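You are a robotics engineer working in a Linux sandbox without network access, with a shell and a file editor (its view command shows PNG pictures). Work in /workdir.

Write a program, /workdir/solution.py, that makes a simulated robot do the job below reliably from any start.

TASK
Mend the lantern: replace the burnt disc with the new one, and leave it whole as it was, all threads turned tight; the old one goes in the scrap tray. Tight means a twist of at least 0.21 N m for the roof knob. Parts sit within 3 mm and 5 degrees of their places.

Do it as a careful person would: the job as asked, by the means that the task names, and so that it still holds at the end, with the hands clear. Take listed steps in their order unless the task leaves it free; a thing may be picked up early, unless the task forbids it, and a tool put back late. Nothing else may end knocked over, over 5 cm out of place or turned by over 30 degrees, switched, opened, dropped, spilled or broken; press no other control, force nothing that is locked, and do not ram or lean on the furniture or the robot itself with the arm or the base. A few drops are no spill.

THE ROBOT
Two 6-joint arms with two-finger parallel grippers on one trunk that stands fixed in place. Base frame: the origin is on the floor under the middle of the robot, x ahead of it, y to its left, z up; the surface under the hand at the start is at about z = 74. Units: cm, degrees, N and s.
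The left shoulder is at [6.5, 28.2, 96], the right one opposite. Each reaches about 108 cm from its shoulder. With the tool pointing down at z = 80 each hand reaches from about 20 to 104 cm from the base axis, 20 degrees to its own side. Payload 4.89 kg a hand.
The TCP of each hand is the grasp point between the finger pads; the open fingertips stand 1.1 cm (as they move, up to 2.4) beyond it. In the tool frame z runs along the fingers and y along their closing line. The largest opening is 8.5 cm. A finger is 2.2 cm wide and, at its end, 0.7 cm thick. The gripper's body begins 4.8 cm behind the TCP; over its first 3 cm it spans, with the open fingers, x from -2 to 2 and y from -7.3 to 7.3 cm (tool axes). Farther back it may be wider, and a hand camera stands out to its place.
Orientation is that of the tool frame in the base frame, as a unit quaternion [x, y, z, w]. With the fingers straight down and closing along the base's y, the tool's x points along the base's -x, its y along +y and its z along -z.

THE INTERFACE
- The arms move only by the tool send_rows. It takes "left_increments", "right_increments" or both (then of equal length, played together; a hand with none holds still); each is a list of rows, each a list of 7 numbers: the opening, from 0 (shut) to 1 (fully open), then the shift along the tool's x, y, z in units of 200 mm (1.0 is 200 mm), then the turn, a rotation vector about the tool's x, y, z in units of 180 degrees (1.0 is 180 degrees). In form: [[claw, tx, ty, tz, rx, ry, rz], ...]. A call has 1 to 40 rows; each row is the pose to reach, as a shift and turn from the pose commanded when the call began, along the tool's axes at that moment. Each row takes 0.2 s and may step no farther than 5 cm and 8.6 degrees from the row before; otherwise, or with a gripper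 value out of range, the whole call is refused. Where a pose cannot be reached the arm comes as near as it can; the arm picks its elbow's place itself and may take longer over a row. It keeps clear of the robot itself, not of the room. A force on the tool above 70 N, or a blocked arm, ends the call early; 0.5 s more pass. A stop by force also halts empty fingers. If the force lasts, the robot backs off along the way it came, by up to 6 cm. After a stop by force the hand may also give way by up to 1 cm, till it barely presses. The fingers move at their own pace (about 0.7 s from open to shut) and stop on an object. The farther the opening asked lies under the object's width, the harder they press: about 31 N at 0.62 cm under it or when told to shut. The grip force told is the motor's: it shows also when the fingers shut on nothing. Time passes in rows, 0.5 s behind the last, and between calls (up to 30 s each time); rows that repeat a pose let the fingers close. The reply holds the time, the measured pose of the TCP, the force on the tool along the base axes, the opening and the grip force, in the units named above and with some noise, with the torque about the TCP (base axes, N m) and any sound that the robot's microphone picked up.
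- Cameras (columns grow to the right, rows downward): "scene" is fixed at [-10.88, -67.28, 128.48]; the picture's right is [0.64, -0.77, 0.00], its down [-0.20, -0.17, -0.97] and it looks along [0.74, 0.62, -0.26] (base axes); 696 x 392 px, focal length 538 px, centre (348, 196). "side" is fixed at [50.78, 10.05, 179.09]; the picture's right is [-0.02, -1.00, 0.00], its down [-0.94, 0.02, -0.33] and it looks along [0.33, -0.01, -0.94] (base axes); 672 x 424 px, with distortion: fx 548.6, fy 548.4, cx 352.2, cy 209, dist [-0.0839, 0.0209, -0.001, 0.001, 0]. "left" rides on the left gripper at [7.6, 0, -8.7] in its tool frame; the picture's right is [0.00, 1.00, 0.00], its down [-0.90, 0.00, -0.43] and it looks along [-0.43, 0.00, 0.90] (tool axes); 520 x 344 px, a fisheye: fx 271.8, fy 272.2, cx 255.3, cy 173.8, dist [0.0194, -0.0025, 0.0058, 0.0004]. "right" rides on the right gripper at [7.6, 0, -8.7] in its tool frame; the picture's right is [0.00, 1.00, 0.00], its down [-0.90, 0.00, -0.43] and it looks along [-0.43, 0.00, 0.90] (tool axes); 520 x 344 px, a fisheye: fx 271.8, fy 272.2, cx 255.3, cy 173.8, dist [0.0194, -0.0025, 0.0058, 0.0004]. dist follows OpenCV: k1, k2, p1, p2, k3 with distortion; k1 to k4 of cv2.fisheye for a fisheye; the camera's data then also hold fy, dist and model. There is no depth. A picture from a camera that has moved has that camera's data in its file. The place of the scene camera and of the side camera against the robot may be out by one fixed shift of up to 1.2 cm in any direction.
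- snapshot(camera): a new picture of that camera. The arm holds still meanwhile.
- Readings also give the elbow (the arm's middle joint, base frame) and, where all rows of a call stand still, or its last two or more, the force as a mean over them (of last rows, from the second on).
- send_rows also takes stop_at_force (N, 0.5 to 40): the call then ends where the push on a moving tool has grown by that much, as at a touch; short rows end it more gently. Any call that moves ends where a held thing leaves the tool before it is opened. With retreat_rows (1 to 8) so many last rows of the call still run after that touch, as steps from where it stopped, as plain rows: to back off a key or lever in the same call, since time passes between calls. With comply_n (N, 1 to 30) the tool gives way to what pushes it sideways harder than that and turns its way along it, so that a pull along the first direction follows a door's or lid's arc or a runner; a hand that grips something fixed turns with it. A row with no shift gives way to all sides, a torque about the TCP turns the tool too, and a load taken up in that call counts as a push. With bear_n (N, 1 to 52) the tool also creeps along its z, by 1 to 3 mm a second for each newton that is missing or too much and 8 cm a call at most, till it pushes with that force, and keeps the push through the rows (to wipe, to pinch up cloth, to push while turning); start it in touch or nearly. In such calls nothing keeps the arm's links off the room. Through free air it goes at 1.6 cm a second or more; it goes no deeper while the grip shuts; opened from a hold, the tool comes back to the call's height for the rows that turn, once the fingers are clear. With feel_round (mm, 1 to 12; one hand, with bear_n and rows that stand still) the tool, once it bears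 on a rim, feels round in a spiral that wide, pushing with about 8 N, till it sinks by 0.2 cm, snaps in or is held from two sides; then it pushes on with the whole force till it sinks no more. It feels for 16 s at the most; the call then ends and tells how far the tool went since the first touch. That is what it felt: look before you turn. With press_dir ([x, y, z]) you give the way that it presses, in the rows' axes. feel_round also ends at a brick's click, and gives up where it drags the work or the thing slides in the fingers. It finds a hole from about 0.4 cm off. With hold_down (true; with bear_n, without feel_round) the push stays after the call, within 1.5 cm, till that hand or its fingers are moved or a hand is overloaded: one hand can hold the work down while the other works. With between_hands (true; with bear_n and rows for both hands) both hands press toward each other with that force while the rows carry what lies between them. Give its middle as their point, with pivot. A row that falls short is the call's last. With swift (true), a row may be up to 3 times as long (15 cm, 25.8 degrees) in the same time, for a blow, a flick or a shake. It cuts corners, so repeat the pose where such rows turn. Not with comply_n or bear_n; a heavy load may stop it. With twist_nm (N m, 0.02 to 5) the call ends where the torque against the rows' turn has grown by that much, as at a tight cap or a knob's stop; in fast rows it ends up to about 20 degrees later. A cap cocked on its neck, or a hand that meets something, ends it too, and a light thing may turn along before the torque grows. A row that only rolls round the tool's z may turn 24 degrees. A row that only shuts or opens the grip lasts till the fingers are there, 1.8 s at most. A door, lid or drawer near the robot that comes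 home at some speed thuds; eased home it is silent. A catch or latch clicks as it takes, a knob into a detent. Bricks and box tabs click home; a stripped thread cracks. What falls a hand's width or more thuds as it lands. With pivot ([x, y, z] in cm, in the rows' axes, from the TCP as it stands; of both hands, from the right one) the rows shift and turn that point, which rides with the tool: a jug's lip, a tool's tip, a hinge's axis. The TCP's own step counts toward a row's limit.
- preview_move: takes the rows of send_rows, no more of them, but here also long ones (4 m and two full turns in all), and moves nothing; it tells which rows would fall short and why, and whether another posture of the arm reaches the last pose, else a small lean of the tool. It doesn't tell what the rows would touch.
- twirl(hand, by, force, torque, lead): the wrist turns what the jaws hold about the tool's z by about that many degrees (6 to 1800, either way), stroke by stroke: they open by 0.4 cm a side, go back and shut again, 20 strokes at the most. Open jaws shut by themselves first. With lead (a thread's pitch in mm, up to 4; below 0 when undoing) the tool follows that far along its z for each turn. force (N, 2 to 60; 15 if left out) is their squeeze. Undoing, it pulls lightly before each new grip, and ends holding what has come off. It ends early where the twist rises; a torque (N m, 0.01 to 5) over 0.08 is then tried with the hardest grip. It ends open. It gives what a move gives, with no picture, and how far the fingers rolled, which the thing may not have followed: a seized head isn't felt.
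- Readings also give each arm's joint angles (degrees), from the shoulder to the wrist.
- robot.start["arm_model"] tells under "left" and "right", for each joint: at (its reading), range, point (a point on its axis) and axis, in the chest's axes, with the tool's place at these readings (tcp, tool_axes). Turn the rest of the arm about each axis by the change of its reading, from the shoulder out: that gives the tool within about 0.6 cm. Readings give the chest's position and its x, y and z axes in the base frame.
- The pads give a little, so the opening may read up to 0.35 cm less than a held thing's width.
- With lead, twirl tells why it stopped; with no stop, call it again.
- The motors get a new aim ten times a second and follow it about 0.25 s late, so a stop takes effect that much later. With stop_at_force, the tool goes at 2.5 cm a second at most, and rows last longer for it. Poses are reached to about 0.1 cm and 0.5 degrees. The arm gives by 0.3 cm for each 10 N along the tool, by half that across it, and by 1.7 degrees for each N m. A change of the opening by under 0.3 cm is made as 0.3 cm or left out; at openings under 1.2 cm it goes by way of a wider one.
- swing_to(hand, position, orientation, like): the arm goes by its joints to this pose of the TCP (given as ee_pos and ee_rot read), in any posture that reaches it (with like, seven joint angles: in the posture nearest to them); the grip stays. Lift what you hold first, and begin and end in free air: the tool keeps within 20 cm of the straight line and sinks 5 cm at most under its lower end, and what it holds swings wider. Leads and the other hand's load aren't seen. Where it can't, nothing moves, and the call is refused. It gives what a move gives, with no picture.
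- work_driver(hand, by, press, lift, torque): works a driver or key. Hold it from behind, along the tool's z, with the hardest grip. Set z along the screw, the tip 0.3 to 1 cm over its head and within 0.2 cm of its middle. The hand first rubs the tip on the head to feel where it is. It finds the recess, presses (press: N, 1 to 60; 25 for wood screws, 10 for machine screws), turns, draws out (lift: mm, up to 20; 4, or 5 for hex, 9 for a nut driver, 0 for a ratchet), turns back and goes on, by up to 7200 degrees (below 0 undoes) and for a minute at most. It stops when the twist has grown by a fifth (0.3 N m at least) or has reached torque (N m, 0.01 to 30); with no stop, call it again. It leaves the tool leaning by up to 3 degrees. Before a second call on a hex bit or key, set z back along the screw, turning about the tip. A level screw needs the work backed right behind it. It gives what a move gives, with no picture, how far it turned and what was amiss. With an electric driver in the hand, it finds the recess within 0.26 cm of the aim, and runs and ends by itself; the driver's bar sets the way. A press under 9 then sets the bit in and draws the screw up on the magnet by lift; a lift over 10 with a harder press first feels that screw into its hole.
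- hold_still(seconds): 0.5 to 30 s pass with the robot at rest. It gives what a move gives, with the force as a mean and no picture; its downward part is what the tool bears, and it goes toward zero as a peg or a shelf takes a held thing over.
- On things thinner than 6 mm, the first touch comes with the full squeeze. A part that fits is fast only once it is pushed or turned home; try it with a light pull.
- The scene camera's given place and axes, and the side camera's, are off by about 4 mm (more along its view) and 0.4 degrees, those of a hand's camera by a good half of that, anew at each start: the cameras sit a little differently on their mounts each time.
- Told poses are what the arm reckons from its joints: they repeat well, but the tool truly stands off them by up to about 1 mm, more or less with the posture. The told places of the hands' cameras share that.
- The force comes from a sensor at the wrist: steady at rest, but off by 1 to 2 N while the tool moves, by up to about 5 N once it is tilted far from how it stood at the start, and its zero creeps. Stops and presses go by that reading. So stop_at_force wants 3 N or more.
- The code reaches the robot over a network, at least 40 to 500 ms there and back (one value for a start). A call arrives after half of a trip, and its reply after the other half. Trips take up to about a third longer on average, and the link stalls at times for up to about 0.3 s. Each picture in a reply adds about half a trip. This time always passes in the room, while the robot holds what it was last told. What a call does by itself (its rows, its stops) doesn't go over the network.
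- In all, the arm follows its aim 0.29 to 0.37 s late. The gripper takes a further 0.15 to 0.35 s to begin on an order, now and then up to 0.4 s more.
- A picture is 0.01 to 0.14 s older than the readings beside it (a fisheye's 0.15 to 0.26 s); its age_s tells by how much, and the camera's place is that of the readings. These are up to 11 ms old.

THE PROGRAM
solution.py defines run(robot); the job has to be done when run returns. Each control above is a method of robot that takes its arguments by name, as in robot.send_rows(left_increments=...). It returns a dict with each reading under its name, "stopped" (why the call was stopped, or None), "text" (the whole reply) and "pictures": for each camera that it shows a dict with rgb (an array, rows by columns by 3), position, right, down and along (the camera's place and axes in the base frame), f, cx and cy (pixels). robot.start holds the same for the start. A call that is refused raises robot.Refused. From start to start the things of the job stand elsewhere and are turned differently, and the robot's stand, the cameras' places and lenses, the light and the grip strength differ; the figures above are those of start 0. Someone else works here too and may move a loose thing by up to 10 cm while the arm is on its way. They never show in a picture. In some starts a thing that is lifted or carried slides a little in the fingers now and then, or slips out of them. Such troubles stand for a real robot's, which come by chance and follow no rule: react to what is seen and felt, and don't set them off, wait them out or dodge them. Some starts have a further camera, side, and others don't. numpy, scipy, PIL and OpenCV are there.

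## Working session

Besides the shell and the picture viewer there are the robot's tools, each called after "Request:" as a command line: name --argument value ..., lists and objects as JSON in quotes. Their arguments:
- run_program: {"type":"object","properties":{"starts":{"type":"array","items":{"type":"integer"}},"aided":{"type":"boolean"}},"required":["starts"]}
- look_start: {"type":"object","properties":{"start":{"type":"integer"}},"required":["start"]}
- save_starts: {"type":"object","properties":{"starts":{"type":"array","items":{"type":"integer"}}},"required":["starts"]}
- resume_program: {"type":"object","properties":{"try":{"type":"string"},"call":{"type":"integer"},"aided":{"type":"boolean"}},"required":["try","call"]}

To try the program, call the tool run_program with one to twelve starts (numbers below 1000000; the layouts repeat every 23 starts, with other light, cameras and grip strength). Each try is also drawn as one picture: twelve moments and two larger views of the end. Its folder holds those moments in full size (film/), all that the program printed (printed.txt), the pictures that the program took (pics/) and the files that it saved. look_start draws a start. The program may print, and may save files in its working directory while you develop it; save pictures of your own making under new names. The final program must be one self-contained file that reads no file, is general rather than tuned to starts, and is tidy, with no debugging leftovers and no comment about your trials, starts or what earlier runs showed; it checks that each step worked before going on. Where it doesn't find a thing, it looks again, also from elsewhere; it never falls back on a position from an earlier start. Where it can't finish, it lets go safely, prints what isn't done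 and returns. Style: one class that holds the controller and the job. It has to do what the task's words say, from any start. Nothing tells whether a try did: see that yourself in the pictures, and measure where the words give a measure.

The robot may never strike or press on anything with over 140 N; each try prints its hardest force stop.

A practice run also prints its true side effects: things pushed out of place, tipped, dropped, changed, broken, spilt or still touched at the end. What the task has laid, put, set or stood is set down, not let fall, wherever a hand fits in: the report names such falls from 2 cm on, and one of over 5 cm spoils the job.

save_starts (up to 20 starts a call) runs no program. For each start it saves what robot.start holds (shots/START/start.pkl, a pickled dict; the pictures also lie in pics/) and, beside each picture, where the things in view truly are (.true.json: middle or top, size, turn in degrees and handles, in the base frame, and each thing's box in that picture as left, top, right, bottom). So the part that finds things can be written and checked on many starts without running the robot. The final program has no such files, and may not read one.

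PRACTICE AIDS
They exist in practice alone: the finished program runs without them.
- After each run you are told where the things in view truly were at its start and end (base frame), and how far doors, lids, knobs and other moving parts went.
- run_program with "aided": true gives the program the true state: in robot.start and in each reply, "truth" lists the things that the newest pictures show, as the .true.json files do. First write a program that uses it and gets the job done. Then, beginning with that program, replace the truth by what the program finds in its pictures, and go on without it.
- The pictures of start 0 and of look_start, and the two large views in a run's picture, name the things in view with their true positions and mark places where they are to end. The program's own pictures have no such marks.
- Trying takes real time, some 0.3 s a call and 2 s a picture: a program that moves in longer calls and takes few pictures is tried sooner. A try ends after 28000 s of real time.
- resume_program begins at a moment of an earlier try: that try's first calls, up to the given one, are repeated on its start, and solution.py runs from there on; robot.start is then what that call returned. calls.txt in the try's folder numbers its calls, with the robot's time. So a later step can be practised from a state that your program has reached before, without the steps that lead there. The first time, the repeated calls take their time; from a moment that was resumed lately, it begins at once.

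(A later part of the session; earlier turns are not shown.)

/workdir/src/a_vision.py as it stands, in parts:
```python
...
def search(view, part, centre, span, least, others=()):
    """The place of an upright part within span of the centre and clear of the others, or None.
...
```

```bash
cd /workdir && cat src/b_job.py
```

```text
def tool(yaw, lean=0.0):
    """The axes of a tool that points down, turned by yaw and with its fingers leaning ahead."""
    return Rotation.from_euler("ZY", [yaw, -lean], degrees=True).as_matrix() @ np.diag([-1.0, 1.0, -1.0])


def heading(hand, point):
    """The direction of an arm whose wrist is over the point."""
    x, y, _ = point - BASES[hand]
    return np.degrees(np.arctan2(y, x) + np.sign(BASES[hand][1]) * np.arcsin(WRIST_OFFSET / np.hypot(x, y)))


def arm_shape(hand, place, axes):
    """Balls that cover hand and wrist at a pose, and how far the arm is from the ends of its reach."""
    wrist = place - TOOL * axes[:, 2]
    across = tool(heading(hand, wrist))[:, 1]
    link = np.cross(axes[:, 2], across)
    joint = wrist - WRIST_LINK * link / np.linalg.norm(link)
    forearm = joint + np.sign(BASES[hand][1]) * WRIST_OFFSET * across
    balls = np.vstack([np.c_[place + HAND[:, :3] @ axes.T, HAND[:, 3]],
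                       np.c_[[wrist, joint, (joint + forearm) / 2, forearm], [6.0] * 4]])
    stretch = np.linalg.norm(forearm - BASES[hand])
    return balls, min(ARM - stretch, stretch - 25)


def between(start, end, step, turn):
    """Poses from after the start to the end, no more than step and turn apart."""
    rotation = Rotation.from_matrix(start[1].T @ end[1]).as_rotvec()
    count = np.ceil(max(np.linalg.norm(end[0] - start[0]) / step, np.degrees(np.linalg.norm(rotation)) / turn, 1))
    return [(start[0] + (end[0] - start[0]) * t, start[1] @ Rotation.from_rotvec(rotation * t).as_matrix())
            for t in np.arange(1, count + 1) / count]


def grasp_offset(part, axes):
    """Where the middle of an upright part's foot lies in the tool frame when it is gripped well.

    The globe is pinched by its wall, the others by their hubs, as low as the fingertips may go.
    """
    slant = -axes[2, 0]
    pad = np.array([0.9 * slant, -6.0 if part.kind == "globe" else 0.0, TIP])
    return pad - (part.shoulder + 0.15 + (PAD - pad[0]) * slant) * axes[2]


def need(condition, trouble):
    """Breaks off the present step unless the condition holds."""
    if not condition:
        raise RuntimeError(trouble)


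class LanternRepair:
    """Controls the robot, one hand at a time, and does the job."""

    def __init__(self, robot):
        self.robot, self.reading = robot, robot.start
        self.hand, self.held = "left", None
        self.aim = {hand: self.pose(hand) for hand in BASES}
        self.claw = dict.fromkeys(BASES, 1.0)
        self.mounting = {hand: np.zeros(6) for hand in BASES}
        self.parts = lantern_parts()
        self.knob, self.roof, self.globe, *_, self.burnt, self.new = self.parts
        self.rod = self.tray = None
        self.cells = grid(np.array([75.0, 20.0, BENCH]), 70, 1.0)
        self.bare = np.zeros(self.cells.shape[:2], bool)

    # Moving

    def pose(self, hand=None):
        """A hand's measured place and axes."""
        hand = hand or self.hand
        return np.array(self.reading[hand + "_ee_pos"]), Rotation.from_quat(self.reading[hand + "_ee_rot"]).as_matrix()

    def width(self):
        return self.reading[self.hand + "_grip_width"]

    def send(self, poses, **options):
        """Takes the working hand through the poses; tells why it stopped, if it did."""
        place, axes = self.aim[self.hand]
        rows = [[float(value) for value in (self.claw[self.hand], *((there - place) @ axes / 20),
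                                            *(Rotation.from_matrix(axes.T @ turned).as_rotvec() / np.pi))]
                for there, turned in poses]
        self.reading = self.robot.send_rows(**{self.hand + "_increments": rows}, **options)
        stopped = self.reading["stopped"]
        if stopped and "row's line" in stopped:
            way = poses[-1][0] - place
            self.aim[self.hand] = place + way * ((self.pose()[0] - place) @ way) / (way @ way), axes
        else:
            self.aim[self.hand] = self.pose() if stopped or "bear_n" in options else poses[-1]
        if self.held and self.width() < self.held.width - 0.3:
            part, self.held = self.held, None
            part.lost = True
            raise RuntimeError(f"the {part.name} slipped out of the fingers")
        return stopped

    def move(self, *corners):
        """Goes through free air in straight lines, and trues up the aim by where the hand arrived."""
        poses = []
        for start, end in zip([self.aim[self.hand], *corners], corners):
            poses += between(start, end, 3.0, 8.0) + [end]
        for first in range(0, len(poses), 40):
            stopped = self.send(poses[first:first + 40])
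            need(not stopped, f"a move was stopped: {stopped}")
        (place, axes), measured = self.aim[self.hand], self.pose()
        halfway = Rotation.from_matrix([axes, measured[1]]).mean().as_matrix()
        self.aim[self.hand] = measured if np.linalg.norm(measured[0] - place) > 0.15 else (
            (place + measured[0]) / 2, halfway)

    def probe(self, place, force):
        """Goes slowly to a place, unless the push grows by this force first; tells if it did."""
        start = self.aim[self.hand]
        step = max(0.25, np.linalg.norm(place - start[0]) / 39)
        return bool(self.send(between(start, (place, start[1]), step, 8.0), stop_at_force=force))

    def roll(self, turn, rise=0.0, **options):
        """Rolls an upright tool anticlockwise, after setting the fingers; tells if it was stopped."""
        place, axes = self.aim[self.hand]
        poses = [(place - rise * t * axes[:, 2], axes @ Rotation.from_euler("z", -turn * t, degrees=True).as_matrix())
                 for t in np.linspace(0, 1, int(abs(turn) / 23) + 2)]
        return bool(self.send(poses + poses[-1:], **options))

    def grip(self, opening):
        self.claw[self.hand] = min(opening / OPEN, 1.0)
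        self.send([self.aim[self.hand]])

    def things(self, without=None):
        """What stands on the bench, as upright cylinders: x, y, top, radius."""
        shapes = [(*part.place + part.height * UP, part.radius) for part in self.parts
                  if part.place is not None and part is not without and part is not self.held]
        if self.rod is not None:
            shapes += [(*self.rod + top * UP, radius) for top, radius in ((ROD_TOP, 0.4), (5.0, 7.0), (3.0, 12.0))]
        if self.tray:
            shapes += [(x, y, BENCH + TRAY_TOP, 0.7) for x, y in self.tray.walls]
        return np.reshape(shapes, (-1, 4))

    def room(self, hand, place, axes, without=None):
        """The least gap between the things on the bench and a hand with its load, and its spare reach."""
        balls, spare = arm_shape(hand, place, axes)
        spread = np.zeros(len(balls))
        if self.held:
            balls = np.vstack([balls, [*place + axes @ self.held.offset, 0.0]])
            spread = np.append(spread, self.held.radius)
        things = self.things(without)[:, None]
        beside = np.linalg.norm(balls[:, :2] - things[..., :2], axis=2) - things[..., 3] - spread
        above = balls[:, 2] - things[..., 2]
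        return (np.hypot(np.maximum(beside, 0), np.maximum(above, 0)) - balls[:, 3]).min(initial=50), spare

    def travel(self, place, axes):
        """Goes up, across and down to a pose, no higher than it takes to clear all things."""
        start = self.aim[self.hand]
        for level in min(start[0][2], place[2]) + np.arange(0, 40, 1.0):
            first, last = ((np.append(p[:2], max(p[2], level)), a) for p, a in (start, (place, axes)))
            if all(self.room(self.hand, *pose)[0] >= MARGIN for pose in [first] + between(first, last, 1.5, 8.0)):
                break
        corners = [first] * int(level > start[0][2]) + [last] * int(level > place[2])
        self.move(*corners, (place, axes))

    def use(self, hand):
        """Makes this the working hand, after sending the other one to rest."""
        if hand != self.hand:
            self.rest()
            self.hand = hand

    def rest(self):
        self.travel(REST[self.hand], tool(heading(self.hand, REST[self.hand])))

    # Looking

    def look(self):
        """A picture from the working hand's camera."""
        view = make_view(self.robot.snapshot(camera=self.hand)["pictures"][self.hand])
        view = remounted(view, self.mounting[self.hand])
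        hide_fingers(view, *self.pose(), self.width())
        return view

    def look_at(self, point, distance, turn=0.0):
        """A picture of a point from as straight above as a hand can get."""
        choices = [(hand, tool(heading(hand, point) + turn, lean)) for lean in (0, 12, 24, 36)
                   for hand in sorted(BASES, key=lambda hand: hand != self.hand)]
        choices.sort(key=lambda choice: choice[1][2, 2] + 0.12 * (choice[0] != self.hand))
        for hand, axes in choices:
            place = point - distance * axes[:, 2]
            gap, spare = self.room(hand, place, axes)
            if gap > MARGIN and spare > 1.5:
                self.use(hand)
                self.travel(place, axes)
                if self.claw[hand] < 1:
                    self.grip(OPEN)
                return self.look()
        raise RuntimeError("no hand gets a view of the place")

    def spot_in(self, view, part, centre, span):
        """The place of a part on the bench in this view, away from the other known things."""
        others = [(other.place, other.radius + part.radius - 1.5) for other in self.parts
                  if other is not part and other.place is not None and not other.lost]
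        return search(view, part, np.append(centre[:2], BENCH), span, 0.66, others)

    def survey(self):
        """Finds lantern, new disc and tray, and maps the bare bench."""
        for number, station in enumerate(STATIONS):
            view = self.look_at(station, 36)
            self.bare |= bare_bench(view, self.cells)[0]
            if self.rod is None:
                knob = search(view, self.knob, station + self.knob.seat * UP, 30, 0.62)
                if knob is not None and search(view, self.roof, knob - self.roof.height * UP, 1.0, 0.3) is not None:
                    self.set_rod(knob)
            if self.new.place is None:
                self.new.place = self.spot_in(view, self.new, station, 30)
            self.tray = find_tray(view) or self.tray
            if number >= 2 and self.rod is not None and self.new.place is not None and self.tray:
                return
        need(self.rod is not None, "the lantern was not found")
        need(self.new.place is not None, "the new disc was not found")

    def set_rod(self, place):
        self.rod = np.append(place[:2], BENCH)
        for part in self.parts:
            if part.mounted:
                part.place = self.rod + part.seat * UP

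    def calibrate(self):
        """Finds the rod and the left camera's true mounting from views of the roof from several sides."""
        self.use("left")
        self.mounting["left"], views = np.zeros(6), []
        for turn, lean, back, height in ((-100, 0, 0, 24), (100, 0, 0, 24), (0, 25, 9, 26), (0, 0, 0, 24.5)):
            yaw = heading("left", self.rod) + turn
            self.travel(self.rod + height * UP + back * tool(yaw)[:, 0], tool(yaw, lean))
            views.append(self.look())
            if len(views) == 1:
                roof = search(views[0], self.roof, self.roof.place, 2.0, 0.4)
                need(roof is not None, "the roof is not where it was seen")
                self.set_rod(roof)
        edges = self.roof.edges[:2] + [(radius, height + self.roof.height, side, weight)
                                       for radius, height, side, weight in self.knob.edges]
        state = fit(views, edges, self.roof.place, [0.5, 0.5, 0.03, 0, 0] + [0.3] * 3 + [0.2] * 3,
                    (10, 7, 4, 2.5, 1.5, 1.5))
        need(min(match(remounted(view, state[5:]), edges, state[:3])[0] for view in views) > 0.4,
             "the views of the roof do not agree")
        self.mounting["left"] = state[5:]
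        self.set_rod(state[:3])

    def find(self, part):
        """Looks for a part: on the rod if it was lost, else about its last place, then all over the bench."""
        if part.lost:
            self.use("left")
            view = self.look_at(self.rod + 10 * UP, 17)
            place = search(view, part, self.rod + part.seat * UP, 0.6, 0.6)
            part.mounted = place is not None
            if part.mounted:
                part.place, part.lost = self.rod + part.seat * UP, False
                return
        last = np.append(part.place[:2], BENCH)
        for point in [last] + sorted(STATIONS, key=lambda station: np.linalg.norm(station - last)):
            place = self.spot_in(self.look_at(point, 27 if point is last else 36), part, point, 30)
            if place is not None:
                part.place, part.lost = np.append(place[:2], BENCH), False
                return
        raise RuntimeError(f"the {part.name} was not found")

    def locate_tray(self):
        """Looks for the tray from above, about its last place and then all over the bench."""
        for point in [self.tray.place] * bool(self.tray) + STATIONS:
            tray = find_tray(self.look_at(point, 32))
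            if tray and np.linalg.norm(tray.place - point) > 6:
                self.tray = tray
                tray = find_tray(self.look_at(tray.place, 32))
            if tray:
                self.tray = tray
                return
        raise RuntimeError("the scrap tray was not found")

    # Handling

    def lantern_axes(self, part):
        """The tool's axes for a part on the lantern."""
        return tool(heading("left", self.rod) + 90 * (part.kind == "globe"), part.lean)

    def stance(self, hand, part, place, leans):
        """The best axes for a hand to grip a part at a place on the bench, or None."""
        choices = []
        for lean, turn in product(leans, range(-75, 76, 15)):
            yaw = heading(hand, self.rod) + 90 * (part.kind == "globe") + turn
            axes = tool(yaw, lean)
            there = place - axes @ grasp_offset(part, axes)
            gap, spare = self.room(hand, there, axes, part)
            spare = min(spare, arm_shape(hand, there + 12 * UP, axes)[1])
            if gap > 0.8 and spare > 1.0 and abs(yaw - heading(hand, there)) < 150:
                choices.append((min(gap, 2.5) + min(spare, 2.5) - 0.01 * abs(turn) - 0.02 * lean, axes))
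        return max(choices, key=lambda choice: choice[0])[1] if choices else None

    def take(self, part, axes):
        """Grips a part where it stands and lifts it clear."""
        offset = grasp_offset(part, axes)
        opening = part.width + (1.6 if part.kind == "globe" else 1.9)
        there = part.place - axes @ offset
        if part.mounted:
            top = BENCH + ROD_TOP + MARGIN + TIP + 0.5
            self.travel(np.append(there[:2], max(top, there[2] + 4.5)), axes)
            self.grip(opening)
        else:
            self.travel(there + 4.5 * UP, axes)
            self.grip(opening)
            seen = search(self.look(), part, part.place, 1.5, 0.42)
            need(seen is not None, f"the {part.name} is no longer where it was seen")
            part.place = np.append(seen[:2], part.place[2])
            there = part.place - axes @ offset
        self.probe(there, 6)
        need(self.pose()[0][2] < there[2] + 0.3, f"the fingers met something over the {part.name}")
        self.grip(0)
        if abs(self.width() - part.width) > 0.35:
            self.grip(opening)
            part.lost = True
            raise RuntimeError(f"the fingers did not get the {part.name}")
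        self.held, part.offset, part.up = part, offset, axes[2]
        if part.kind != "knob" or not part.mounted:
            self.lift()

    def lift(self):
        """Raises the held part off the bench, or off the rod."""
        part, (place, axes) = self.held, self.aim[self.hand]
        foot = place + axes @ part.offset
        on_rod = np.linalg.norm((foot - self.rod)[:2]) < 2
        rise = BENCH + ROD_TOP + MARGIN + 0.3 - foot[2] if on_rod else 3.0
        need(rise < 0 or not self.probe(place + rise * UP, 15), f"the {part.name} does not come away")
        part.mounted = False

    def align(self, foot, axes):
        """Carries the held part over a place, and sees how it sits in the fingers by now."""
        part = self.held
        self.travel(foot - axes @ part.offset, axes)
        view, (place, axes) = self.look(), self.pose()
        seen = fit([view], part.edges, place + axes @ part.offset, [0.3, 0.3, 0.2, 2, 2], (8, 5, 3, 1.5, 1.5))
        offset = (seen[:3] - place) @ axes
        if part.kind != "globe":
            offset[1] = 0.0
        part.offset, part.up = offset, upright(seen[3:5])[:, 2] @ axes

    def foot(self):
        """Where the middle of the held part's foot is."""
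        place, axes = self.pose()
        return place + axes @ self.held.offset

    def lower(self, foot, force=4):
        """Lowers the held part till it stands; tells how far over the given place it ended."""
        axes = self.aim[self.hand][1]
        self.probe(foot - 1.2 * UP - axes @ self.held.offset, force)
        return self.foot()[2] - foot[2]

    def release(self, place):
        """Lets go of the part that stands at this place, and draws the fingers off it."""
        part, self.held = self.held, None
        part.place = place
        self.grip(part.width + 1.7)
        there, axes = self.aim[self.hand]
        clear = BENCH + ROD_TOP + MARGIN + TIP + 0.5 if part.mounted else 0
        self.move((np.append(there[:2], max(there[2] + 4.5, clear)), axes))

    def set_down(self, place, axes, height=2.5):
        """Stands the held part at a place, coming down from this height over it."""
        self.align(place + height * UP, axes)
        need(abs(self.lower(place)) < 1.1, f"the {self.held.name} did not come to stand where it should")
        self.release(np.append(self.foot()[:2], place[2]))

    def park(self, near):
        """Stands the held part on a free patch of the bench, close to the given place."""
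        part = self.held
        lean = np.degrees(np.arccos(np.clip(-part.up[2], -1, 1)))
        free = cv2.distanceTransform(cv2.medianBlur(self.bare.astype(np.uint8), 5), cv2.DIST_L2, 5)
        for x, y, _, radius in self.things():
            free = np.minimum(free, np.hypot(self.cells[..., 0] - x, self.cells[..., 1] - y) - radius)
        for spot in sorted(self.cells[free > part.radius + 5], key=lambda spot: np.linalg.norm(spot - near)):
            axes = self.stance(self.hand, part, spot, [lean])
            if axes is not None:
                return self.set_down(spot, axes)
        raise RuntimeError(f"there is no room for the {part.name}")

    def fetch(self, hand, part, lean):
        """Takes a part from the bench, after shifting it to the middle if this hand cannot get at it."""
        self.find(part)
        if self.stance(hand, part, part.place, [lean]) is None:
            ways = [(helper, self.stance(helper, part, part.place, (0, 10, 20, 30, 40))) for helper in BASES]
            ways = [way for way in ways if way[1] is not None]
            need(ways, f"no hand gets at the {part.name}")
            self.use(ways[0][0])
            self.take(part, ways[0][1])
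            self.park(MIDDLE)
        axes = self.stance(hand, part, part.place, [lean])
        need(axes is not None, f"the {hand} hand does not get at the {part.name}")
        self.use(hand)
        self.take(part, axes)

    def feel(self):
        """Feels round for the rod with the held part's hole."""
        axes = self.aim[self.hand][1]
        self.send([self.aim[self.hand]] * 3, bear_n=8, feel_round=6, press_dir=[float(v) for v in -axes[2]])

    # The knob

    def pull_test(self):
        """Whether the gripped knob is held by its thread."""
        place, axes = self.aim[self.hand]
        holds = self.probe(place + 1.0 * UP, 5)
        if holds:
            self.send([(place, axes)] * 2)
        return holds

    def unscrew(self):
        """Undoes the knob stroke by stroke, and ends holding it."""
        self.take(self.knob, tool(heading("left", self.rod) - STROKE / 2))
        for _ in range(16):
            self.held = None
            self.claw["left"] = 0.0
            self.roll(STROKE, STROKE / 360 * PITCH)
            need(abs(self.width() - self.knob.width) < 0.3, "the fingers lost the knob")
            self.knob.place = self.knob.place + STROKE / 360 * PITCH * UP
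            if not self.pull_test():
                self.held = self.knob
                self.lift()
                self.roll(-STROKE / 2)
                return
            self.claw["left"] = (self.knob.width + 1.5) / OPEN
            self.roll(-STROKE)
        raise RuntimeError("the knob does not come off")

    def screw(self):
        """Starts the held knob on its thread and runs it down."""
        self.align(self.rod + (ROD_TOP + MARGIN + 0.2) * UP, tool(heading("left", self.rod) + STROKE / 2))
        if self.lower(self.rod + (ROD_TOP - 0.2) * UP) > 0.15:
            self.feel()
        self.roll(-STROKE, bear_n=4, twist_nm=0.15)
        need(self.pull_test(), "the knob did not take its thread")
        self.knob.place, self.knob.mounted, self.held = self.foot(), True, None
        for _ in range(14):
            self.claw["left"] = (self.knob.width + 1.5) / OPEN
            self.roll(STROKE)
            self.claw["left"] = 0.0
            if self.roll(-STROKE, -STROKE / 360 * PITCH, twist_nm=0.12):
                return
        raise RuntimeError("the knob does not draw down")

    def tighten(self):
        self.reading = self.robot.twirl(hand="left", by=360, force=30, lead=10 * PITCH, torque=TIGHT)
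        self.aim["left"], self.claw["left"] = self.pose(), self.width() / OPEN
        need("torque asked" in (self.reading["stopped"] or ""), "the knob did not get tight")

    # The job

    def remove(self, part):
        """Takes a part off the lantern and parks it."""
        if part.lost:
            self.find(part)
        if part.mounted:
            self.use("left")
            if part is self.knob:
                self.unscrew()
            else:
                self.take(part, self.lantern_axes(part))
            self.park(MIDDLE if part is self.burnt else self.rod + [-10, 24, 0])

    def install(self, part):
        """Puts a part in its place on the lantern."""
        if part.lost:
            self.find(part)
        if part.mounted:
            self.use("left")
            self.take(part, self.lantern_axes(part))
        else:
            self.fetch("left", part, part.lean)
        seat = self.rod + part.seat * UP
        if part is self.knob:
            self.screw()
            self.tighten()
            self.held = part
        else:
            self.align(self.rod + (ROD_TOP + MARGIN + 0.2) * UP, self.lantern_axes(part))
            target = seat
            for _ in range(4):
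                if self.lower(target, 5) < 0.35:
                    break
                self.feel()
                target = np.append(self.foot()[:2], seat[2])
            need(self.foot()[2] < seat[2] + 0.35, f"the {part.name} does not go down to its seat")
        part.mounted = True
        self.release(seat)
        self.check_seat(part)

    def check_seat(self, part):
        view = self.look()
        return fit([view], part.edges, part.place, [0.3, 0.3, 0.3, 2, 2])

    def scrap(self, part):
        """Lays a part in the tray."""
        if part.lost:
            self.find(part)
        self.locate_tray()
        floor = self.tray.place + TRAY_FLOOR * UP
        ways = [(hand, lean, self.stance(hand, part, floor, [lean])) for lean in (0, 8, 16, 24) for hand in BASES]
        ways = [way for way in ways if way[2] is not None]
        need(ways, "no hand gets into the tray")
        hand, lean, axes = ways[0]
        self.fetch(hand, part, lean)
        self.set_down(floor, axes, TRAY_TOP + MARGIN)
        need(search(self.look_at(floor, 30), part, floor, 2.5, 0.4) is not None, f"the {part.name} is not in the tray")

    def recover(self):
        """Gets the working hand empty and clear after a step has been broken off."""
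        if self.held:
            self.lift()
            self.park(self.foot())
        else:
            self.grip(max(self.width(), 4.3))
            place, axes = self.aim[self.hand]
            self.move((place + 3 * UP, axes))

    def attempt(self, step, *parts):
        """Does a step, with fresh tries after any trouble."""
        for _ in range(4):
            try:
                return step(*parts)
            except RuntimeError as trouble:
                print(f"{trouble}; trying again")
                self.recover()
        raise RuntimeError("the step failed again and again")

    def steps(self):
        old = self.parts[:-1]
        return ([(self.survey,), (self.calibrate,)] + [(self.remove, part) for part in old]
                + [(self.install, part) for part in [self.new] + old[-2::-1]] + [(self.scrap, self.burnt)])

    def run(self):
        self.use("right")
        self.use("left")
        for step in self.steps():
            self.attempt(*step)
        self.rest()


def run(robot):
    LanternRepair(robot).run()
```

```bash
cd /workdir && cat src/z_dev.py build.py rp.py; ls runs | tail -30
```

```text
# ---------------------------------------------------------------- development harness
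import pickle as _pk, functools as _ft, time as _tm, traceback as _tb, base64 as _b64, zlib as _zl
np.set_printoptions(precision=2, suppress=True, linewidth=200)
_NAMES = {'knob': 'roof knob', 'roof': 'lantern roof', 'globe': 'lantern globe'}
class _Robot:
    def __init__(s, robot, n0=0):
        s.r, s.start, s.Refused, s.n, s.truth, s.t, s.log = robot, robot.start, robot.Refused, n0, {}, 0, []
        s.see(robot.start)
    def see(s, rep):
        s.t = rep.get('time_s', s.t)
        for t in rep.get('truth', []) or []: s.truth[t['name']] = dict(t, n=s.n)
    def __getattr__(s, name):
        def call(**kw):
            rep = getattr(s.r, name)(**kw); s.n += 1; s.see(rep)
            s.log.append((s.n, name, kw, {k: v for k, v in rep.items() if k != 'pictures'}))
            extra = [l for l in rep['text'].split('\n') if not l.startswith(('left', 'right', 'chest', 'time', 'stopped in', 'taken', 'truth'))]
            if name != 'snapshot' and (extra or (rep.get('stopped') and "row's line" not in rep['stopped'])): print(f'      !{s.n} {name}', (rep.get('stopped') or '')[:170], extra)
            return rep
        return call
def _fmt(a):
    if isinstance(a, SimpleNamespace): return getattr(a, 'name', 'view')
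    if isinstance(a, np.ndarray) and a.shape == (3, 3): return 'yaw%.0f/lean%.0f' % (np.degrees(np.arctan2(-a[0, 1], a[1, 1])), np.degrees(np.arccos(np.clip(-a[2, 2], -1, 1))))
    if isinstance(a, float): return '%.2f' % a
    if callable(a): return a.__name__
    return str(a)
_depth = [0]
def _true(job, part):
    t = job.robot.truth.get(_NAMES.get(part.name, part.name))
    return '' if not t or t['n'] < job.robot.n - 1 else f"TRUE {t['centre'][:2]} foot {t['foot_top_z'][0]} zc-h/2 {t['centre'][2]-part.height/2:.2f} yaw {t['yaw']} tilt {t['tilt']}"
def _wrap(name, after=None, before=True):
    f = getattr(LanternRepair, name, None)
    if f is None: return
    @_ft.wraps(f)
    def g(job, *a, **k):
        head = '  ' * _depth[0] + f"{name}({', '.join(map(_fmt, a))})"
        if before: print(f'{job.robot.n:4d} {job.robot.t:6.1f} {head} [{job.hand}]')
        _depth[0] += 1
        try: out = f(job, *a, **k)
        finally: _depth[0] -= 1
        if after: print(f'{job.robot.n:4d} {job.robot.t:6.1f} {head} ->', after(job, out, *a))
        return out
    setattr(LanternRepair, name, g)
def _state(j, *a):
    r, h = j.reading, j.hand
    return f"{_fmt(a[0])[:20]} at {j.pose()[0]} F {r[h+'_force']} Tz {r[h+'_wrist_torque'][2]} w {j.width()}"
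for _n in ('remove', 'install', 'scrap', 'take', 'park', 'fetch', 'recover', 'unscrew', 'screw'): _wrap(_n)
_wrap('survey', lambda j, o: f"rod {j.rod} new {j.new.place} tray {j.tray and j.tray.place} {_true(j, j.new)}")
_wrap('calibrate', lambda j, o: f"rod {j.rod} mount {j.mounting['left']} {_true(j, j.roof)}")
_wrap('find', lambda j, o, p: f"{p.place} mounted {p.mounted} {_true(j, p)}")
_wrap('locate_tray', lambda j, o: f"{j.tray.place} {j.robot.truth.get('scrap tray')}", False)
_wrap('align', lambda j, o, *a: f"foot {j.foot()} d_offset {j.held.offset - grasp_offset(j.held, j.aim[j.hand][1])} up {np.degrees(j.pose()[1] @ j.held.up)[:2]} {_true(j, j.held)}", False)
_wrap('check_seat', lambda j, o, p: f"{o if o is None else np.r_[o[:3] - p.place, o[3:5]]} {_true(j, p)}", False)
for _n in ('probe', 'lower', 'feel', 'roll', 'tighten'): _wrap(_n, _state, False)
_wrap('grip', lambda j, o, w: _state(j, '') if w == 0 else '', False)
_search = search
def search(view, part, centre, span, *a, **k):
    t = _tm.process_time(); out = _search(view, part, centre, span, *a, **k)
    print(' ' * 12 + '  ' * _depth[0] + f"search {part.name} near {centre} -> {out} {'' if out is None else match(view, part.edges, out)} ({_tm.process_time()-t:.1f}s)")
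    return out
_attempt = LanternRepair.attempt
def _att(job, step, *parts):
    _saved.append((job.robot.n, _pk.dumps({k: v for k, v in vars(job).items() if k not in ('robot', 'cells', 'reading')})))
    return _attempt(job, step, *parts)
LanternRepair.attempt = _att
_saved = []
RESUME = None
def run(robot):
    r = _Robot(robot, RESUME[1] if RESUME else 0); job = LanternRepair(r)
    try:
        if RESUME:
            vars(job).update(_pk.loads(_zl.decompress(_b64.b64decode(RESUME[2]))))
            if 'left_ee_pos' not in robot.start: job.reading = r.hold_still(seconds=0.5)
            steps = job.steps()[RESUME[0]:RESUME[3]]
            for step in steps: job.attempt(*step)
        else:
            job.run()
    except Exception:
        print(_tb.format_exc())
    finally:
        _pk.dump((_saved, r.log), open('log.pkl', 'wb'))
"""build.py final | dev [run step [last]]"""
import sys,pickle,zlib,base64
s=open('src/a_vision.py').read()+open('src/b_job.py').read()
if sys.argv[1]!='final':
    d=open('src/z_dev.py').read()
    if len(sys.argv)>2:
        saved,_=pickle.load(open(f'runs/{sys.argv[2]}/log.pkl','rb')); k=int(sys.argv[3]); n,st=saved[k]
        last=int(sys.argv[4]) if len(sys.argv)>4 else None
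        d=d.replace('RESUME = None',f'RESUME = ({k},{n},{base64.b64encode(zlib.compress(st))!r},{last})'); print('resume at call',n)
    s+=d
open('solution.py','w').write(s)
"""offline access to a run's pictures"""
import pickle,json,glob,sys,re,cv2,numpy as np
sys.path.insert(0,'/workdir')
exec(open('/workdir/src/a_vision.py').read()+open('/workdir/src/b_job.py').read())
np.set_printoptions(precision=2,suppress=True,linewidth=180)
class Run:
    def __init__(s,name):
        s.dir=f'/workdir/runs/{name}'; s.saved,s.log=pickle.load(open(s.dir+'/log.pkl','rb'))
        s.files=sorted(f for f in glob.glob(s.dir+'/pics/*.png') if not f.split('/')[-1].startswith('000'))
        s.shots={}; last=None; k=0
        for n,name,kw,rep in s.log:
            if name=='snapshot': s.shots[n]=(s.files[k],kw['camera'],last,rep); k+=1
            elif 'left_ee_pos' in rep: last=rep
        s.mount=pickle.loads(s.saved[-1][1])['mounting']; s.rod=pickle.loads(s.saved[-1][1])['rod']
        s.text=open(s.dir+'/printed.txt').read()
    def view(s,n,mount=True):
        f,h,r,rep=s.shots[n]; d=json.load(open(f[:-4]+'.json')); d['rgb']=cv2.imread(f)[:,:,::-1].copy()
        v=make_view(d); v=remounted(v,s.mount[h]*mount)
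        v.tcp=np.array(r[h+'_ee_pos']); v.tool=Rotation.from_quat(r[h+'_ee_rot']).as_matrix(); v.w=r[h+'_grip_width']; v.raw=d['rgb']
        hide_fingers(v,v.tcp,v.tool,v.w); v.truth={t['name']:t for t in rep.get('truth',[])}; return v
    def calls(s,pat): return [int(l.split()[0]) for l in s.text.split('\n') if re.search(pat,l)]
def show(v,items=(),k=1,mask=False):
    im=v.raw[:,:,::-1].astype(np.float32)
    if mask: im[v.clear<.5]+=[50,0,30]
    im=cv2.resize(np.clip(im,0,255).astype(np.uint8),None,fx=k,fy=k,interpolation=cv2.INTER_CUBIC)
    for i,(edges,place,tilt) in enumerate(items):
        px,_,due,seen=trace(v,outline(edges,40),np.array([place]),tilt)
        for u in px[0][seen[0]>0]: cv2.circle(im,tuple(np.round(((u+.5)*k-.5)*16).astype(int)),14,[(0,0,255),(255,0,0),(0,255,255)][i%3],-1,cv2.LINE_AA,4)
    return im
def tile(T,cols,out='/workdir/v/a.png'):
    T=list(T)
    while len(T)%cols: T.append(np.zeros_like(T[0]))
    cv2.imwrite(out,np.vstack([np.hstack(T[i:i+cols]) for i in range(0,len(T),cols)]))
PARTS={p.name:p for p in lantern_parts()}
002_start0
003_start0
004_start0
005_start0
006_start0
007_start0
008_start0
009_start0
010_start0
011_start1
011_start4
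011_start5
011_start6
012_start10
012_start11
012_start12
012_start13
012_start14
012_start15
012_start2
012_start3
012_start5
012_start7
012_start8
012_start9
```

```bash
cd /workdir && for s in 2 3 5 7 8 9 10 11 12 13 14 15; do echo "=== $s"; grep -E "again|feel|!|Error" runs/012_start$s/printed.txt | grep -v "twirl\|the twist\|torque" | cut -c1-220 | head -14; done
```

```text
=== 2
      !123 send_rows stopped in row 6 (left hand): the held thing left the tool; the commanded pose is now the measured one ['heard: thud']
the new disc slipped out of the fingers; trying again
      !157 send_rows  ['the left tool went since the first touch: [-0.02, 0.04, -8.01]']
 157  427.3   feel() -> None at [85.35 20.02 85.6 ] F [0.7, -1.1, -0.8] Tz 0.04 w 2.36
      !174 send_rows stopped in row 3 (left hand): it sank and bears again, or is held from two sides; the commanded pose is now the measured one ['the left tool went since the first touch: [-0.04, 0.02, -7.44]']
 174  470.2   feel() -> None at [85.36 20.05 86.2 ] F [0.5, -1.1, 0.0] Tz 0.04 w 2.36
      !187 send_rows stopped in row 12 (left hand): the held thing left the tool; the commanded pose is now the measured one []
the small louvre slipped out of the fingers; trying again
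=== 3
the new disc is no longer where it was seen; trying again
      !179 send_rows stopped in row 3 (left hand): it sank and bears again, or is held from two sides; the commanded pose is now the measured one ['the left tool went since the first touch: [-0.07, 0.0, -4.83]']
 179  468.8   feel() -> None at [85.2  19.99 88.82] F [-0.3, -0.4, 3.0] Tz 0.05 w 2.37
the burnt disc is not in the tray; trying again
the burnt disc was not found; trying again
the burnt disc is no longer where it was seen; trying again
the burnt disc was not found; trying again
    raise RuntimeError("the step failed again and again")
RuntimeError: the step failed again and again
=== 5
the fingers met something over the burnt disc; trying again
the fingers met something over the burnt disc; trying again
the fingers met something over the burnt disc; trying again
the fingers met something over the burnt disc; trying again
    raise RuntimeError("the step failed again and again")
RuntimeError: the step failed again and again
=== 7
      !126 send_rows  ['the left tool went since the first touch: [-0.05, -0.05, -8.02]']
 126  402.6   feel() -> None at [85.1  20.13 84.79] F [1.9, 0.5, 2.1] Tz -0.09 w 2.41
      !158 send_rows  ['the left tool went since the first touch: [-0.01, -0.13, -6.46]']
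 158  497.1   feel() -> None at [85.31 20.07 87.15] F [1.6, 1.0, 1.3] Tz -0.11 w 2.37
=== 8
      !171 send_rows stopped in row 3 (left hand): it sank and bears again, or is held from two sides; the commanded pose is now the measured one ['the left tool went since the first touch: [-0.06, 0.08, -4.87]']
 171  483.8   feel() -> None at [85.2  15.06 88.7 ] F [0.4, -0.3, 1.5] Tz -0.04 w 2.24
=== 9
      !126 send_rows stopped in row 3 (left hand): it sank and bears again, or is held from two sides; the commanded pose is now the measured one ['the left tool went since the first touch: [-0.12, 0.07, -1.6]']
 126  377.8   feel() -> None at [85.05 29.93 92.86] F [-0.7, -0.4, 1.5] Tz 0.06 w 2.4
      !128 send_rows  ['the left tool went since the first touch: [-0.11, 0.06, -8.04]']
 128  388.8   feel() -> None at [84.9  29.99 84.83] F [-0.6, -0.9, 0.6] Tz 0.08 w 2.4
the fingers did not get the large louvre; trying again
      !175 send_rows stopped in row 3 (left hand): it sank and bears again, or is held from two sides; the commanded pose is now the measured one ['the left tool went since the first touch: [0.07, 0.14, -7.44]']
 175  506.7   feel() -> None at [85.38 30.01 86.21] F [-0.4, -0.7, 1.4] Tz 0.05 w 2.4
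      !192 send_rows stopped in row 3 (left hand): it sank and bears again, or is held from two sides; the commanded pose is now the measured one ['the left tool went since the first touch: [-0.14, 0.02, -4.83]']
 192  547.6   feel() -> None at [85.2  30.   88.78] F [-0.4, -0.4, 1.8] Tz 0.03 w 2.4
      !239 send_rows stopped in row 3 (left hand): it sank and bears again, or is held from two sides; the commanded pose is now the measured one ['the left tool went since the first touch: [-0.08, 0.0, -0.26]']
 239  659.7     feel() -> None at [85.96 30.02 93.75] F [-0.2, 0.6, 0.7] Tz 0.02 w 2.96
=== 10
      !141 send_rows  ['the left tool went since the first touch: [-0.02, 0.03, -8.0]']
 141  408.0   feel() -> None at [85.34 20.11 85.64] F [-1.2, 0.2, -1.1] Tz 0.08 w 2.36
      !158 send_rows stopped in row 3 (left hand): it sank and bears again, or is held from two sides; the commanded pose is now the measured one ['the left tool went since the first touch: [-0.06, -0.06, -7.43]']
 158  450.9   feel() -> None at [85.28 20.06 86.18] F [-1.0, 0.6, -0.1] Tz 0.05 w 2.36
=== 11
      !126 send_rows  ['the left tool went since the first touch: [-0.01, 0.09, -8.01]']
 126  359.6   feel() -> None at [85.07 10.28 84.86] F [0.8, -1.6, -2.7] Tz 0.11 w 2.56
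the large louvre is no longer where it was seen; trying again
      !151 send_rows  ['the left tool went since the first touch: [0.04, 0.04, -7.99]']
 151  416.3   feel() -> None at [85.37 10.16 85.69] F [0.9, -1.3, -1.7] Tz 0.07 w 2.24
      !168 send_rows stopped in row 3 (left hand): it sank and bears again, or is held from two sides; the commanded pose is now the measured one ['the left tool went since the first touch: [-0.13, 0.04, -0.01]']
 168  459.5   feel() -> None at [85.18 10.24 86.16] F [1.3, -1.8, -1.3] Tz 0.11 w 2.21
      !185 send_rows stopped in row 3 (left hand): it sank and bears again, or is held from two sides; the commanded pose is now the measured one ['the left tool went since the first touch: [0.05, 0.1, -4.83]']
 185  496.7   feel() -> None at [85.39 10.23 88.8 ] F [0.8, -0.7, 0.1] Tz 0.05 w 2.21
      !199 send_rows stopped in row 4 (left hand): the held thing left the tool; the commanded pose is now the measured one []
the globe slipped out of the fingers; trying again
=== 12
      !156 send_rows stopped in row 3 (left hand): it sank and bears again, or is held from two sides; the commanded pose is now the measured one ['the left tool went since the first touch: [-0.15, 0.05, -0.03]']
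 156  445.7   feel() -> None at [85.11 20.05 86.22] F [1.0, -0.8, -0.5] Tz 0.0 w 2.35
      !170 send_rows stopped in row 8 (left hand): the held thing left the tool; the commanded pose is now the measured one ['heard: thud']
the small louvre slipped out of the fingers; trying again
      !189 send_rows stopped in row 3 (left hand): it sank and bears again, or is held from two sides; the commanded pose is now the measured one ['the left tool went since the first touch: [0.11, 0.08, -0.03]']
 189  516.4   feel() -> None at [85.38 20.12 88.78] F [-0.1, -1.1, -0.2] Tz -0.01 w 2.2
=== 13
 156  445.7   feel() -> None at [85.27 25.05 87.2 ] F [-3.5, 2.3, 2.9] Tz 0.0 w 2.4
=== 14
      !58 send_rows stopped in row 24 (left hand): the held thing left the tool; the commanded pose is now the measured one []
the roof slipped out of the fingers; trying again
      !89 send_rows stopped in row 15 (left hand): the held thing left the tool; the commanded pose is now the measured one ['heard: thud']
the small louvre slipped out of the fingers; trying again
      !143 send_rows stopped in row 3 (left hand): it sank and bears again, or is held from two sides; the commanded pose is now the measured one ['the left tool went since the first touch: [0.18, 0.2, -1.62]']
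 143  388.9   feel() -> None at [85.2  20.19 93.53] F [2.5, -3.5, 1.0] Tz 0.22 w 2.41
      !145 send_rows  ['the left tool went since the first touch: [-0.04, -0.03, -8.04]']
 145  399.7   feel() -> None at [85.15 20.17 85.51] F [2.7, -3.3, 0.2] Tz 0.24 w 2.41
      !147 send_rows stopped in row 3 (left hand): it sank and bears again, or is held from two sides; the commanded pose is now the measured one ['the left tool went since the first touch: [-0.13, -0.06, -0.03]']
 147  408.8   feel() -> None at [85.04 20.11 81.68] F [3.5, -3.1, 1.3] Tz 0.23 w 2.41
      !149 send_rows  ['the left tool went since the first touch: [0.12, -0.02, -0.14]']
 149  427.4   feel() -> None at [85.18 20.07 81.53] F [3.9, 7.3, 8.3] Tz 0.22 w 2.41
the new disc does not go down to its seat; trying again
    raise RuntimeError(trouble)
=== 15
      !128 send_rows  ['the left tool went since the first touch: [-0.03, -0.07, -8.0]']
 128  397.1   feel() -> None at [85.01 20.1  84.78] F [1.7, 1.0, -2.1] Tz 0.0 w 2.39
      !160 send_rows stopped in row 3 (left hand): it sank and bears again, or is held from two sides; the commanded pose is now the measured one ['the left tool went since the first touch: [-0.18, 0.05, -0.01]']
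 160  486.2   feel() -> None at [85.12 20.13 86.22] F [2.3, 0.4, -1.2] Tz -0.01 w 2.36
the roof is no longer where it was seen; trying again
      !232 send_rows stopped in row 3 (left hand): it sank and bears again, or is held from two sides; the commanded pose is now the measured one ['the left tool went since the first touch: [-0.07, 0.0, -0.21]']
 232  658.1     feel() -> None at [85.96 20.06 93.76] F [0.7, 0.8, 0.9] Tz 0.02 w 2.94
```

```bash
cd /workdir && grep -n "install(new" runs/012_start14/printed.txt; awk '/install\(new/,0' runs/012_start14/printed.txt | cut -c1-230 | head -70; ls runs/012_start14 runs/012_start14/film
```

```text
130: 130  358.4 install(new disc) [left]
 130  358.4 install(new disc) [left]
 130  358.4   fetch(left, new disc, 37) [left]
 130  358.4     find(new disc) [left]
 132  362.7       grip(8.50) -> 
                  search new disc near [72.52  8.34 74.  ] -> [72.68  8.18 74.1 ] [0.93] (0.5s)
 133  362.7     find(new disc) -> [72.68  8.18 74.  ] mounted False TRUE [72.7, 8.2] foot 74.0 zc-h/2 74.00 yaw 146.0 tilt 0
 133  362.7     take(new disc, yaw-6/lean37) [left]
 135  367.8       grip(4.40) -> 
                  search new disc near [72.68  8.18 74.  ] -> [72.76  8.23 74.03] [0.96] (0.0s)
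 137  372.6       probe([71.76  8.34 77.01], 6) -> False at [71.75  8.29 77.01] F [2.4, -3.3, 1.3] Tz 0.22 w 4.45
 138  374.5       grip(0) ->  at [71.75  8.3  77.02] F [3.1, -3.5, 2.0] Tz 0.2 w 2.41
 139  377.6       probe([71.76  8.34 80.01], 15) -> False at [71.79  8.3  79.98] F [2.7, -3.1, -0.5] Tz 0.17 w 2.41
 141  381.6   align([86.01 19.97 93.6 ], yaw-6/lean37) -> foot [85.72 19.91 93.78] d_offset [ 0.12  0.   -0.29] up [-2.59  2.08] TRUE [85.8, 19.9] foot 92.7 zc-h/2 92.90 yaw 151.0 tilt 2
 142  383.7     probe([85.28 20.04 79.65], 5) -> True at [85.04 20.   95.17] F [3.1, -3.4, 0.9] Tz 0.24 w 2.41
 142  383.7   lower([86.01 19.97 78.  ], 5) -> 14.32 at [85.04 20.   95.17] F [3.1, -3.4, 0.9] Tz 0.24 w 2.41
      !143 send_rows stopped in row 3 (left hand): it sank and bears again, or is held from two sides; the commanded pose is now the measured one ['the left tool went since the first touch: [0.18, 0.2, -1.62]']
 143  388.9   feel() -> None at [85.2  20.19 93.53] F [2.5, -3.5, 1.0] Tz 0.22 w 2.41
 144  390.1     probe([85.2  20.19 79.65], 5) -> True at [85.2  20.19 93.53] F [3.0, -3.4, 1.3] Tz 0.21 w 2.41
 144  390.1   lower([85.94 20.09 78.  ], 5) -> 12.68 at [85.2  20.19 93.53] F [3.0, -3.4, 1.3] Tz 0.21 w 2.41
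      !145 send_rows  ['the left tool went since the first touch: [-0.04, -0.03, -8.04]']
 145  399.7   feel() -> None at [85.15 20.17 85.51] F [2.7, -3.3, 0.2] Tz 0.24 w 2.41
 146  404.1     probe([85.15 20.17 79.65], 5) -> True at [85.17 20.17 81.69] F [3.3, -3.3, 1.1] Tz 0.24 w 2.41
 146  404.1   lower([85.89 20.07 78.  ], 5) -> 0.85 at [85.17 20.17 81.69] F [3.3, -3.3, 1.1] Tz 0.24 w 2.41
      !147 send_rows stopped in row 3 (left hand): it sank and bears again, or is held from two sides; the commanded pose is now the measured one ['the left tool went since the first touch: [-0.13, -0.06, -0.03]']
 147  408.8   feel() -> None at [85.04 20.11 81.68] F [3.5, -3.1, 1.3] Tz 0.23 w 2.41
 148  410.0     probe([85.04 20.11 79.64], 5) -> True at [85.04 20.1  81.68] F [3.2, -3.3, 1.7] Tz 0.23 w 2.41
 148  410.0   lower([85.83 19.99 78.  ], 5) -> 0.84 at [85.04 20.1  81.68] F [3.2, -3.3, 1.7] Tz 0.23 w 2.41
      !149 send_rows  ['the left tool went since the first touch: [0.12, -0.02, -0.14]']
 149  427.4   feel() -> None at [85.18 20.07 81.53] F [3.9, 7.3, 8.3] Tz 0.22 w 2.41
the new disc does not go down to its seat; trying again
 149  427.4 recover() [left]
 150  430.8   probe([85.18 20.07 96.56], 15) -> True at [85.18 20.06 85.47] F [2.6, -2.7, -0.3] Tz 0.18 w 2.41
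Traceback (most recent call last):
  File "solution.py", line 825, in attempt
    return step(*parts)
  File "solution.py", line 885, in g
    try: out = f(job, *a, **k)
               ~^^^^^^^^^^^^^^
  File "solution.py", line 788, in install
    need(self.foot()[2] < seat[2] + 0.35, f"the {part.name} does not go down to its seat")
    ~~~~^^^^^^^^^^^^^^^^^^^^^^^^^^^^^^^^^^^^^^^^^^^^^^^^^^^^^^^^^^^^^^^^^^^^^^^^^^^^^^^^^^
  File "solution.py", line 355, in need
    raise RuntimeError(trouble)
RuntimeError: the new disc does not go down to its seat

During handling of the above exception, another exception occurred:

Traceback (most recent call last):
  File "solution.py", line 923, in run
    job.run()
    ~~~~~~~^^
  File "solution.py", line 840, in run
    self.attempt(*step)
    ~~~~~~~~~~~~^^^^^^^
  File "solution.py", line 910, in _att
    return _attempt(job, step, *parts)
  File "solution.py", line 828, in attempt
    self.recover()
    ~~~~~~~~~~~~^^
  File "solution.py", line 885, in g
    try: out = f(job, *a, **k)
               ~^^^^^^^^^^^^^^
  File "solution.py", line 814, in recover
    self.lift()
    ~~~~~~~~~^^
  File "solution.py", line 630, in lift
    need(rise < 0 or not self.probe(place + rise * UP, 15), f"the {part.name} does not come away")
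    ~~~~^^^^^^^^^^^^^^^^^^^^^^^^^^^^^^^^^^^^^^^^^^^^^^^^^^^^^^^^^^^^^^^^^^^^^^^^^^^^^^^^^^^^^^^^^^
  File "solution.py", line 355, in need
    raise RuntimeError(trouble)
runs/012_start14:
calls.txt
film
film.png
log.pkl
pics
printed.txt
solution.py

runs/012_start14/film:
00_0s.png
01_28s.png
02_48s.png
03_71s.png
04_93s.png
05_115s.png
06_147s.png
07_177s.png
08_234s.png
09_300s.png
10_356s.png
11_431s.png
```

```bash
cd /workdir && cat > t4.py <<'E'
import re,glob,numpy as np
for f in sorted(glob.glob('runs/01[12]_start*/printed.txt')):
    cur=''
    for l in open(f):
        m=re.search(r' take\(([a-z ]+),',l)
        if m: cur=m.group(1)
        m=re.search(r'^ *(\d+).*align\(.*-> foot \[(.*?)\] d_offset \[(.*?)\] up \[(.*?)\] TRUE \[(.*?)\] foot (\S+) zc-h/2 (\S+) yaw \S+ tilt (\S+)',l)
        if m:
            foot=np.array(m.group(2).split(),float); t=np.array(m.group(5).split(','),float); z=float(m.group(7))
            e=np.r_[t,z]-foot; d=np.array(m.group(3).split(),float); up=np.array(m.group(4).split(),float)
            if np.abs(e).max()>0.25 or float(m.group(8))>=3 or np.abs(d).max()>0.25: print(f.split('/')[1],m.group(1),cur,'err',e.round(2),'d',d,'up',up,'true tilt',m.group(8))
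E
python3 t4.py
```

```text
011_start1 53 knob err [-0.3   0.19  0.27] d [-0.27 -0.    0.32] up [ 1.81 -0.07] true tilt 0
011_start1 266 burnt disc err [ 0.3   0.2  -0.36] d [ 0.01 -0.   -0.3 ] up [0.08 0.28] true tilt 0
011_start4 53 knob err [-0.29  0.05  0.34] d [-0.29 -0.    0.35] up [ 2.31 -0.33] true tilt 0
011_start4 204 roof err [-0.2  -0.03  0.15] d [-0.26  0.    0.21] up [-2.68  0.41] true tilt 0
011_start6 56 knob err [-0.32  0.05  0.32] d [-0.29  0.    0.33] up [2.2  0.22] true tilt 0
012_start11 281 burnt disc err [ 0.33  0.16 -0.21] d [ 0.02  0.   -0.19] up [ 0.45 -0.08] true tilt 0
012_start12 270 burnt disc err [ 0.04 -0.11 -0.36] d [-0.09 -0.   -0.29] up [-0.3   0.64] true tilt 0
012_start14 141 new disc err [ 0.08 -0.01 -0.88] d [ 0.12  0.   -0.29] up [-2.59  2.08] true tilt 2
012_start15 265 burnt disc err [ 0.25  0.12 -0.46] d [ 0.04 -0.   -0.54] up [0.47 0.66] true tilt 0
012_start3 70 globe err [ 0.07  0.14 -0.19] d [-0.    0.12  0.85] up [2.26 0.61] true tilt 1
012_start3 258 burnt disc err [ 0.11  0.09 -0.26] d [-0.03  0.   -0.32] up [0.25 0.01] true tilt 0
012_start7 70 globe err [-0.36 -0.14  0.22] d [-0.17 -0.28  0.24] up [-0.98  0.24] true tilt 0
012_start8 250 burnt disc err [0.37 0.37 0.44] d [-0.32 -0.    0.41] up [-2.03  3.74] true tilt 0
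012_start9 60 roof err [-0.09 -0.04 -0.08] d [-0.05  0.    0.31] up [-0.01 -0.05] true tilt 0
012_start9 272 burnt disc err [ 0.32  0.15 -0.37] d [-0.01 -0.   -0.33] up [-0.08  0.06] true tilt 0
```

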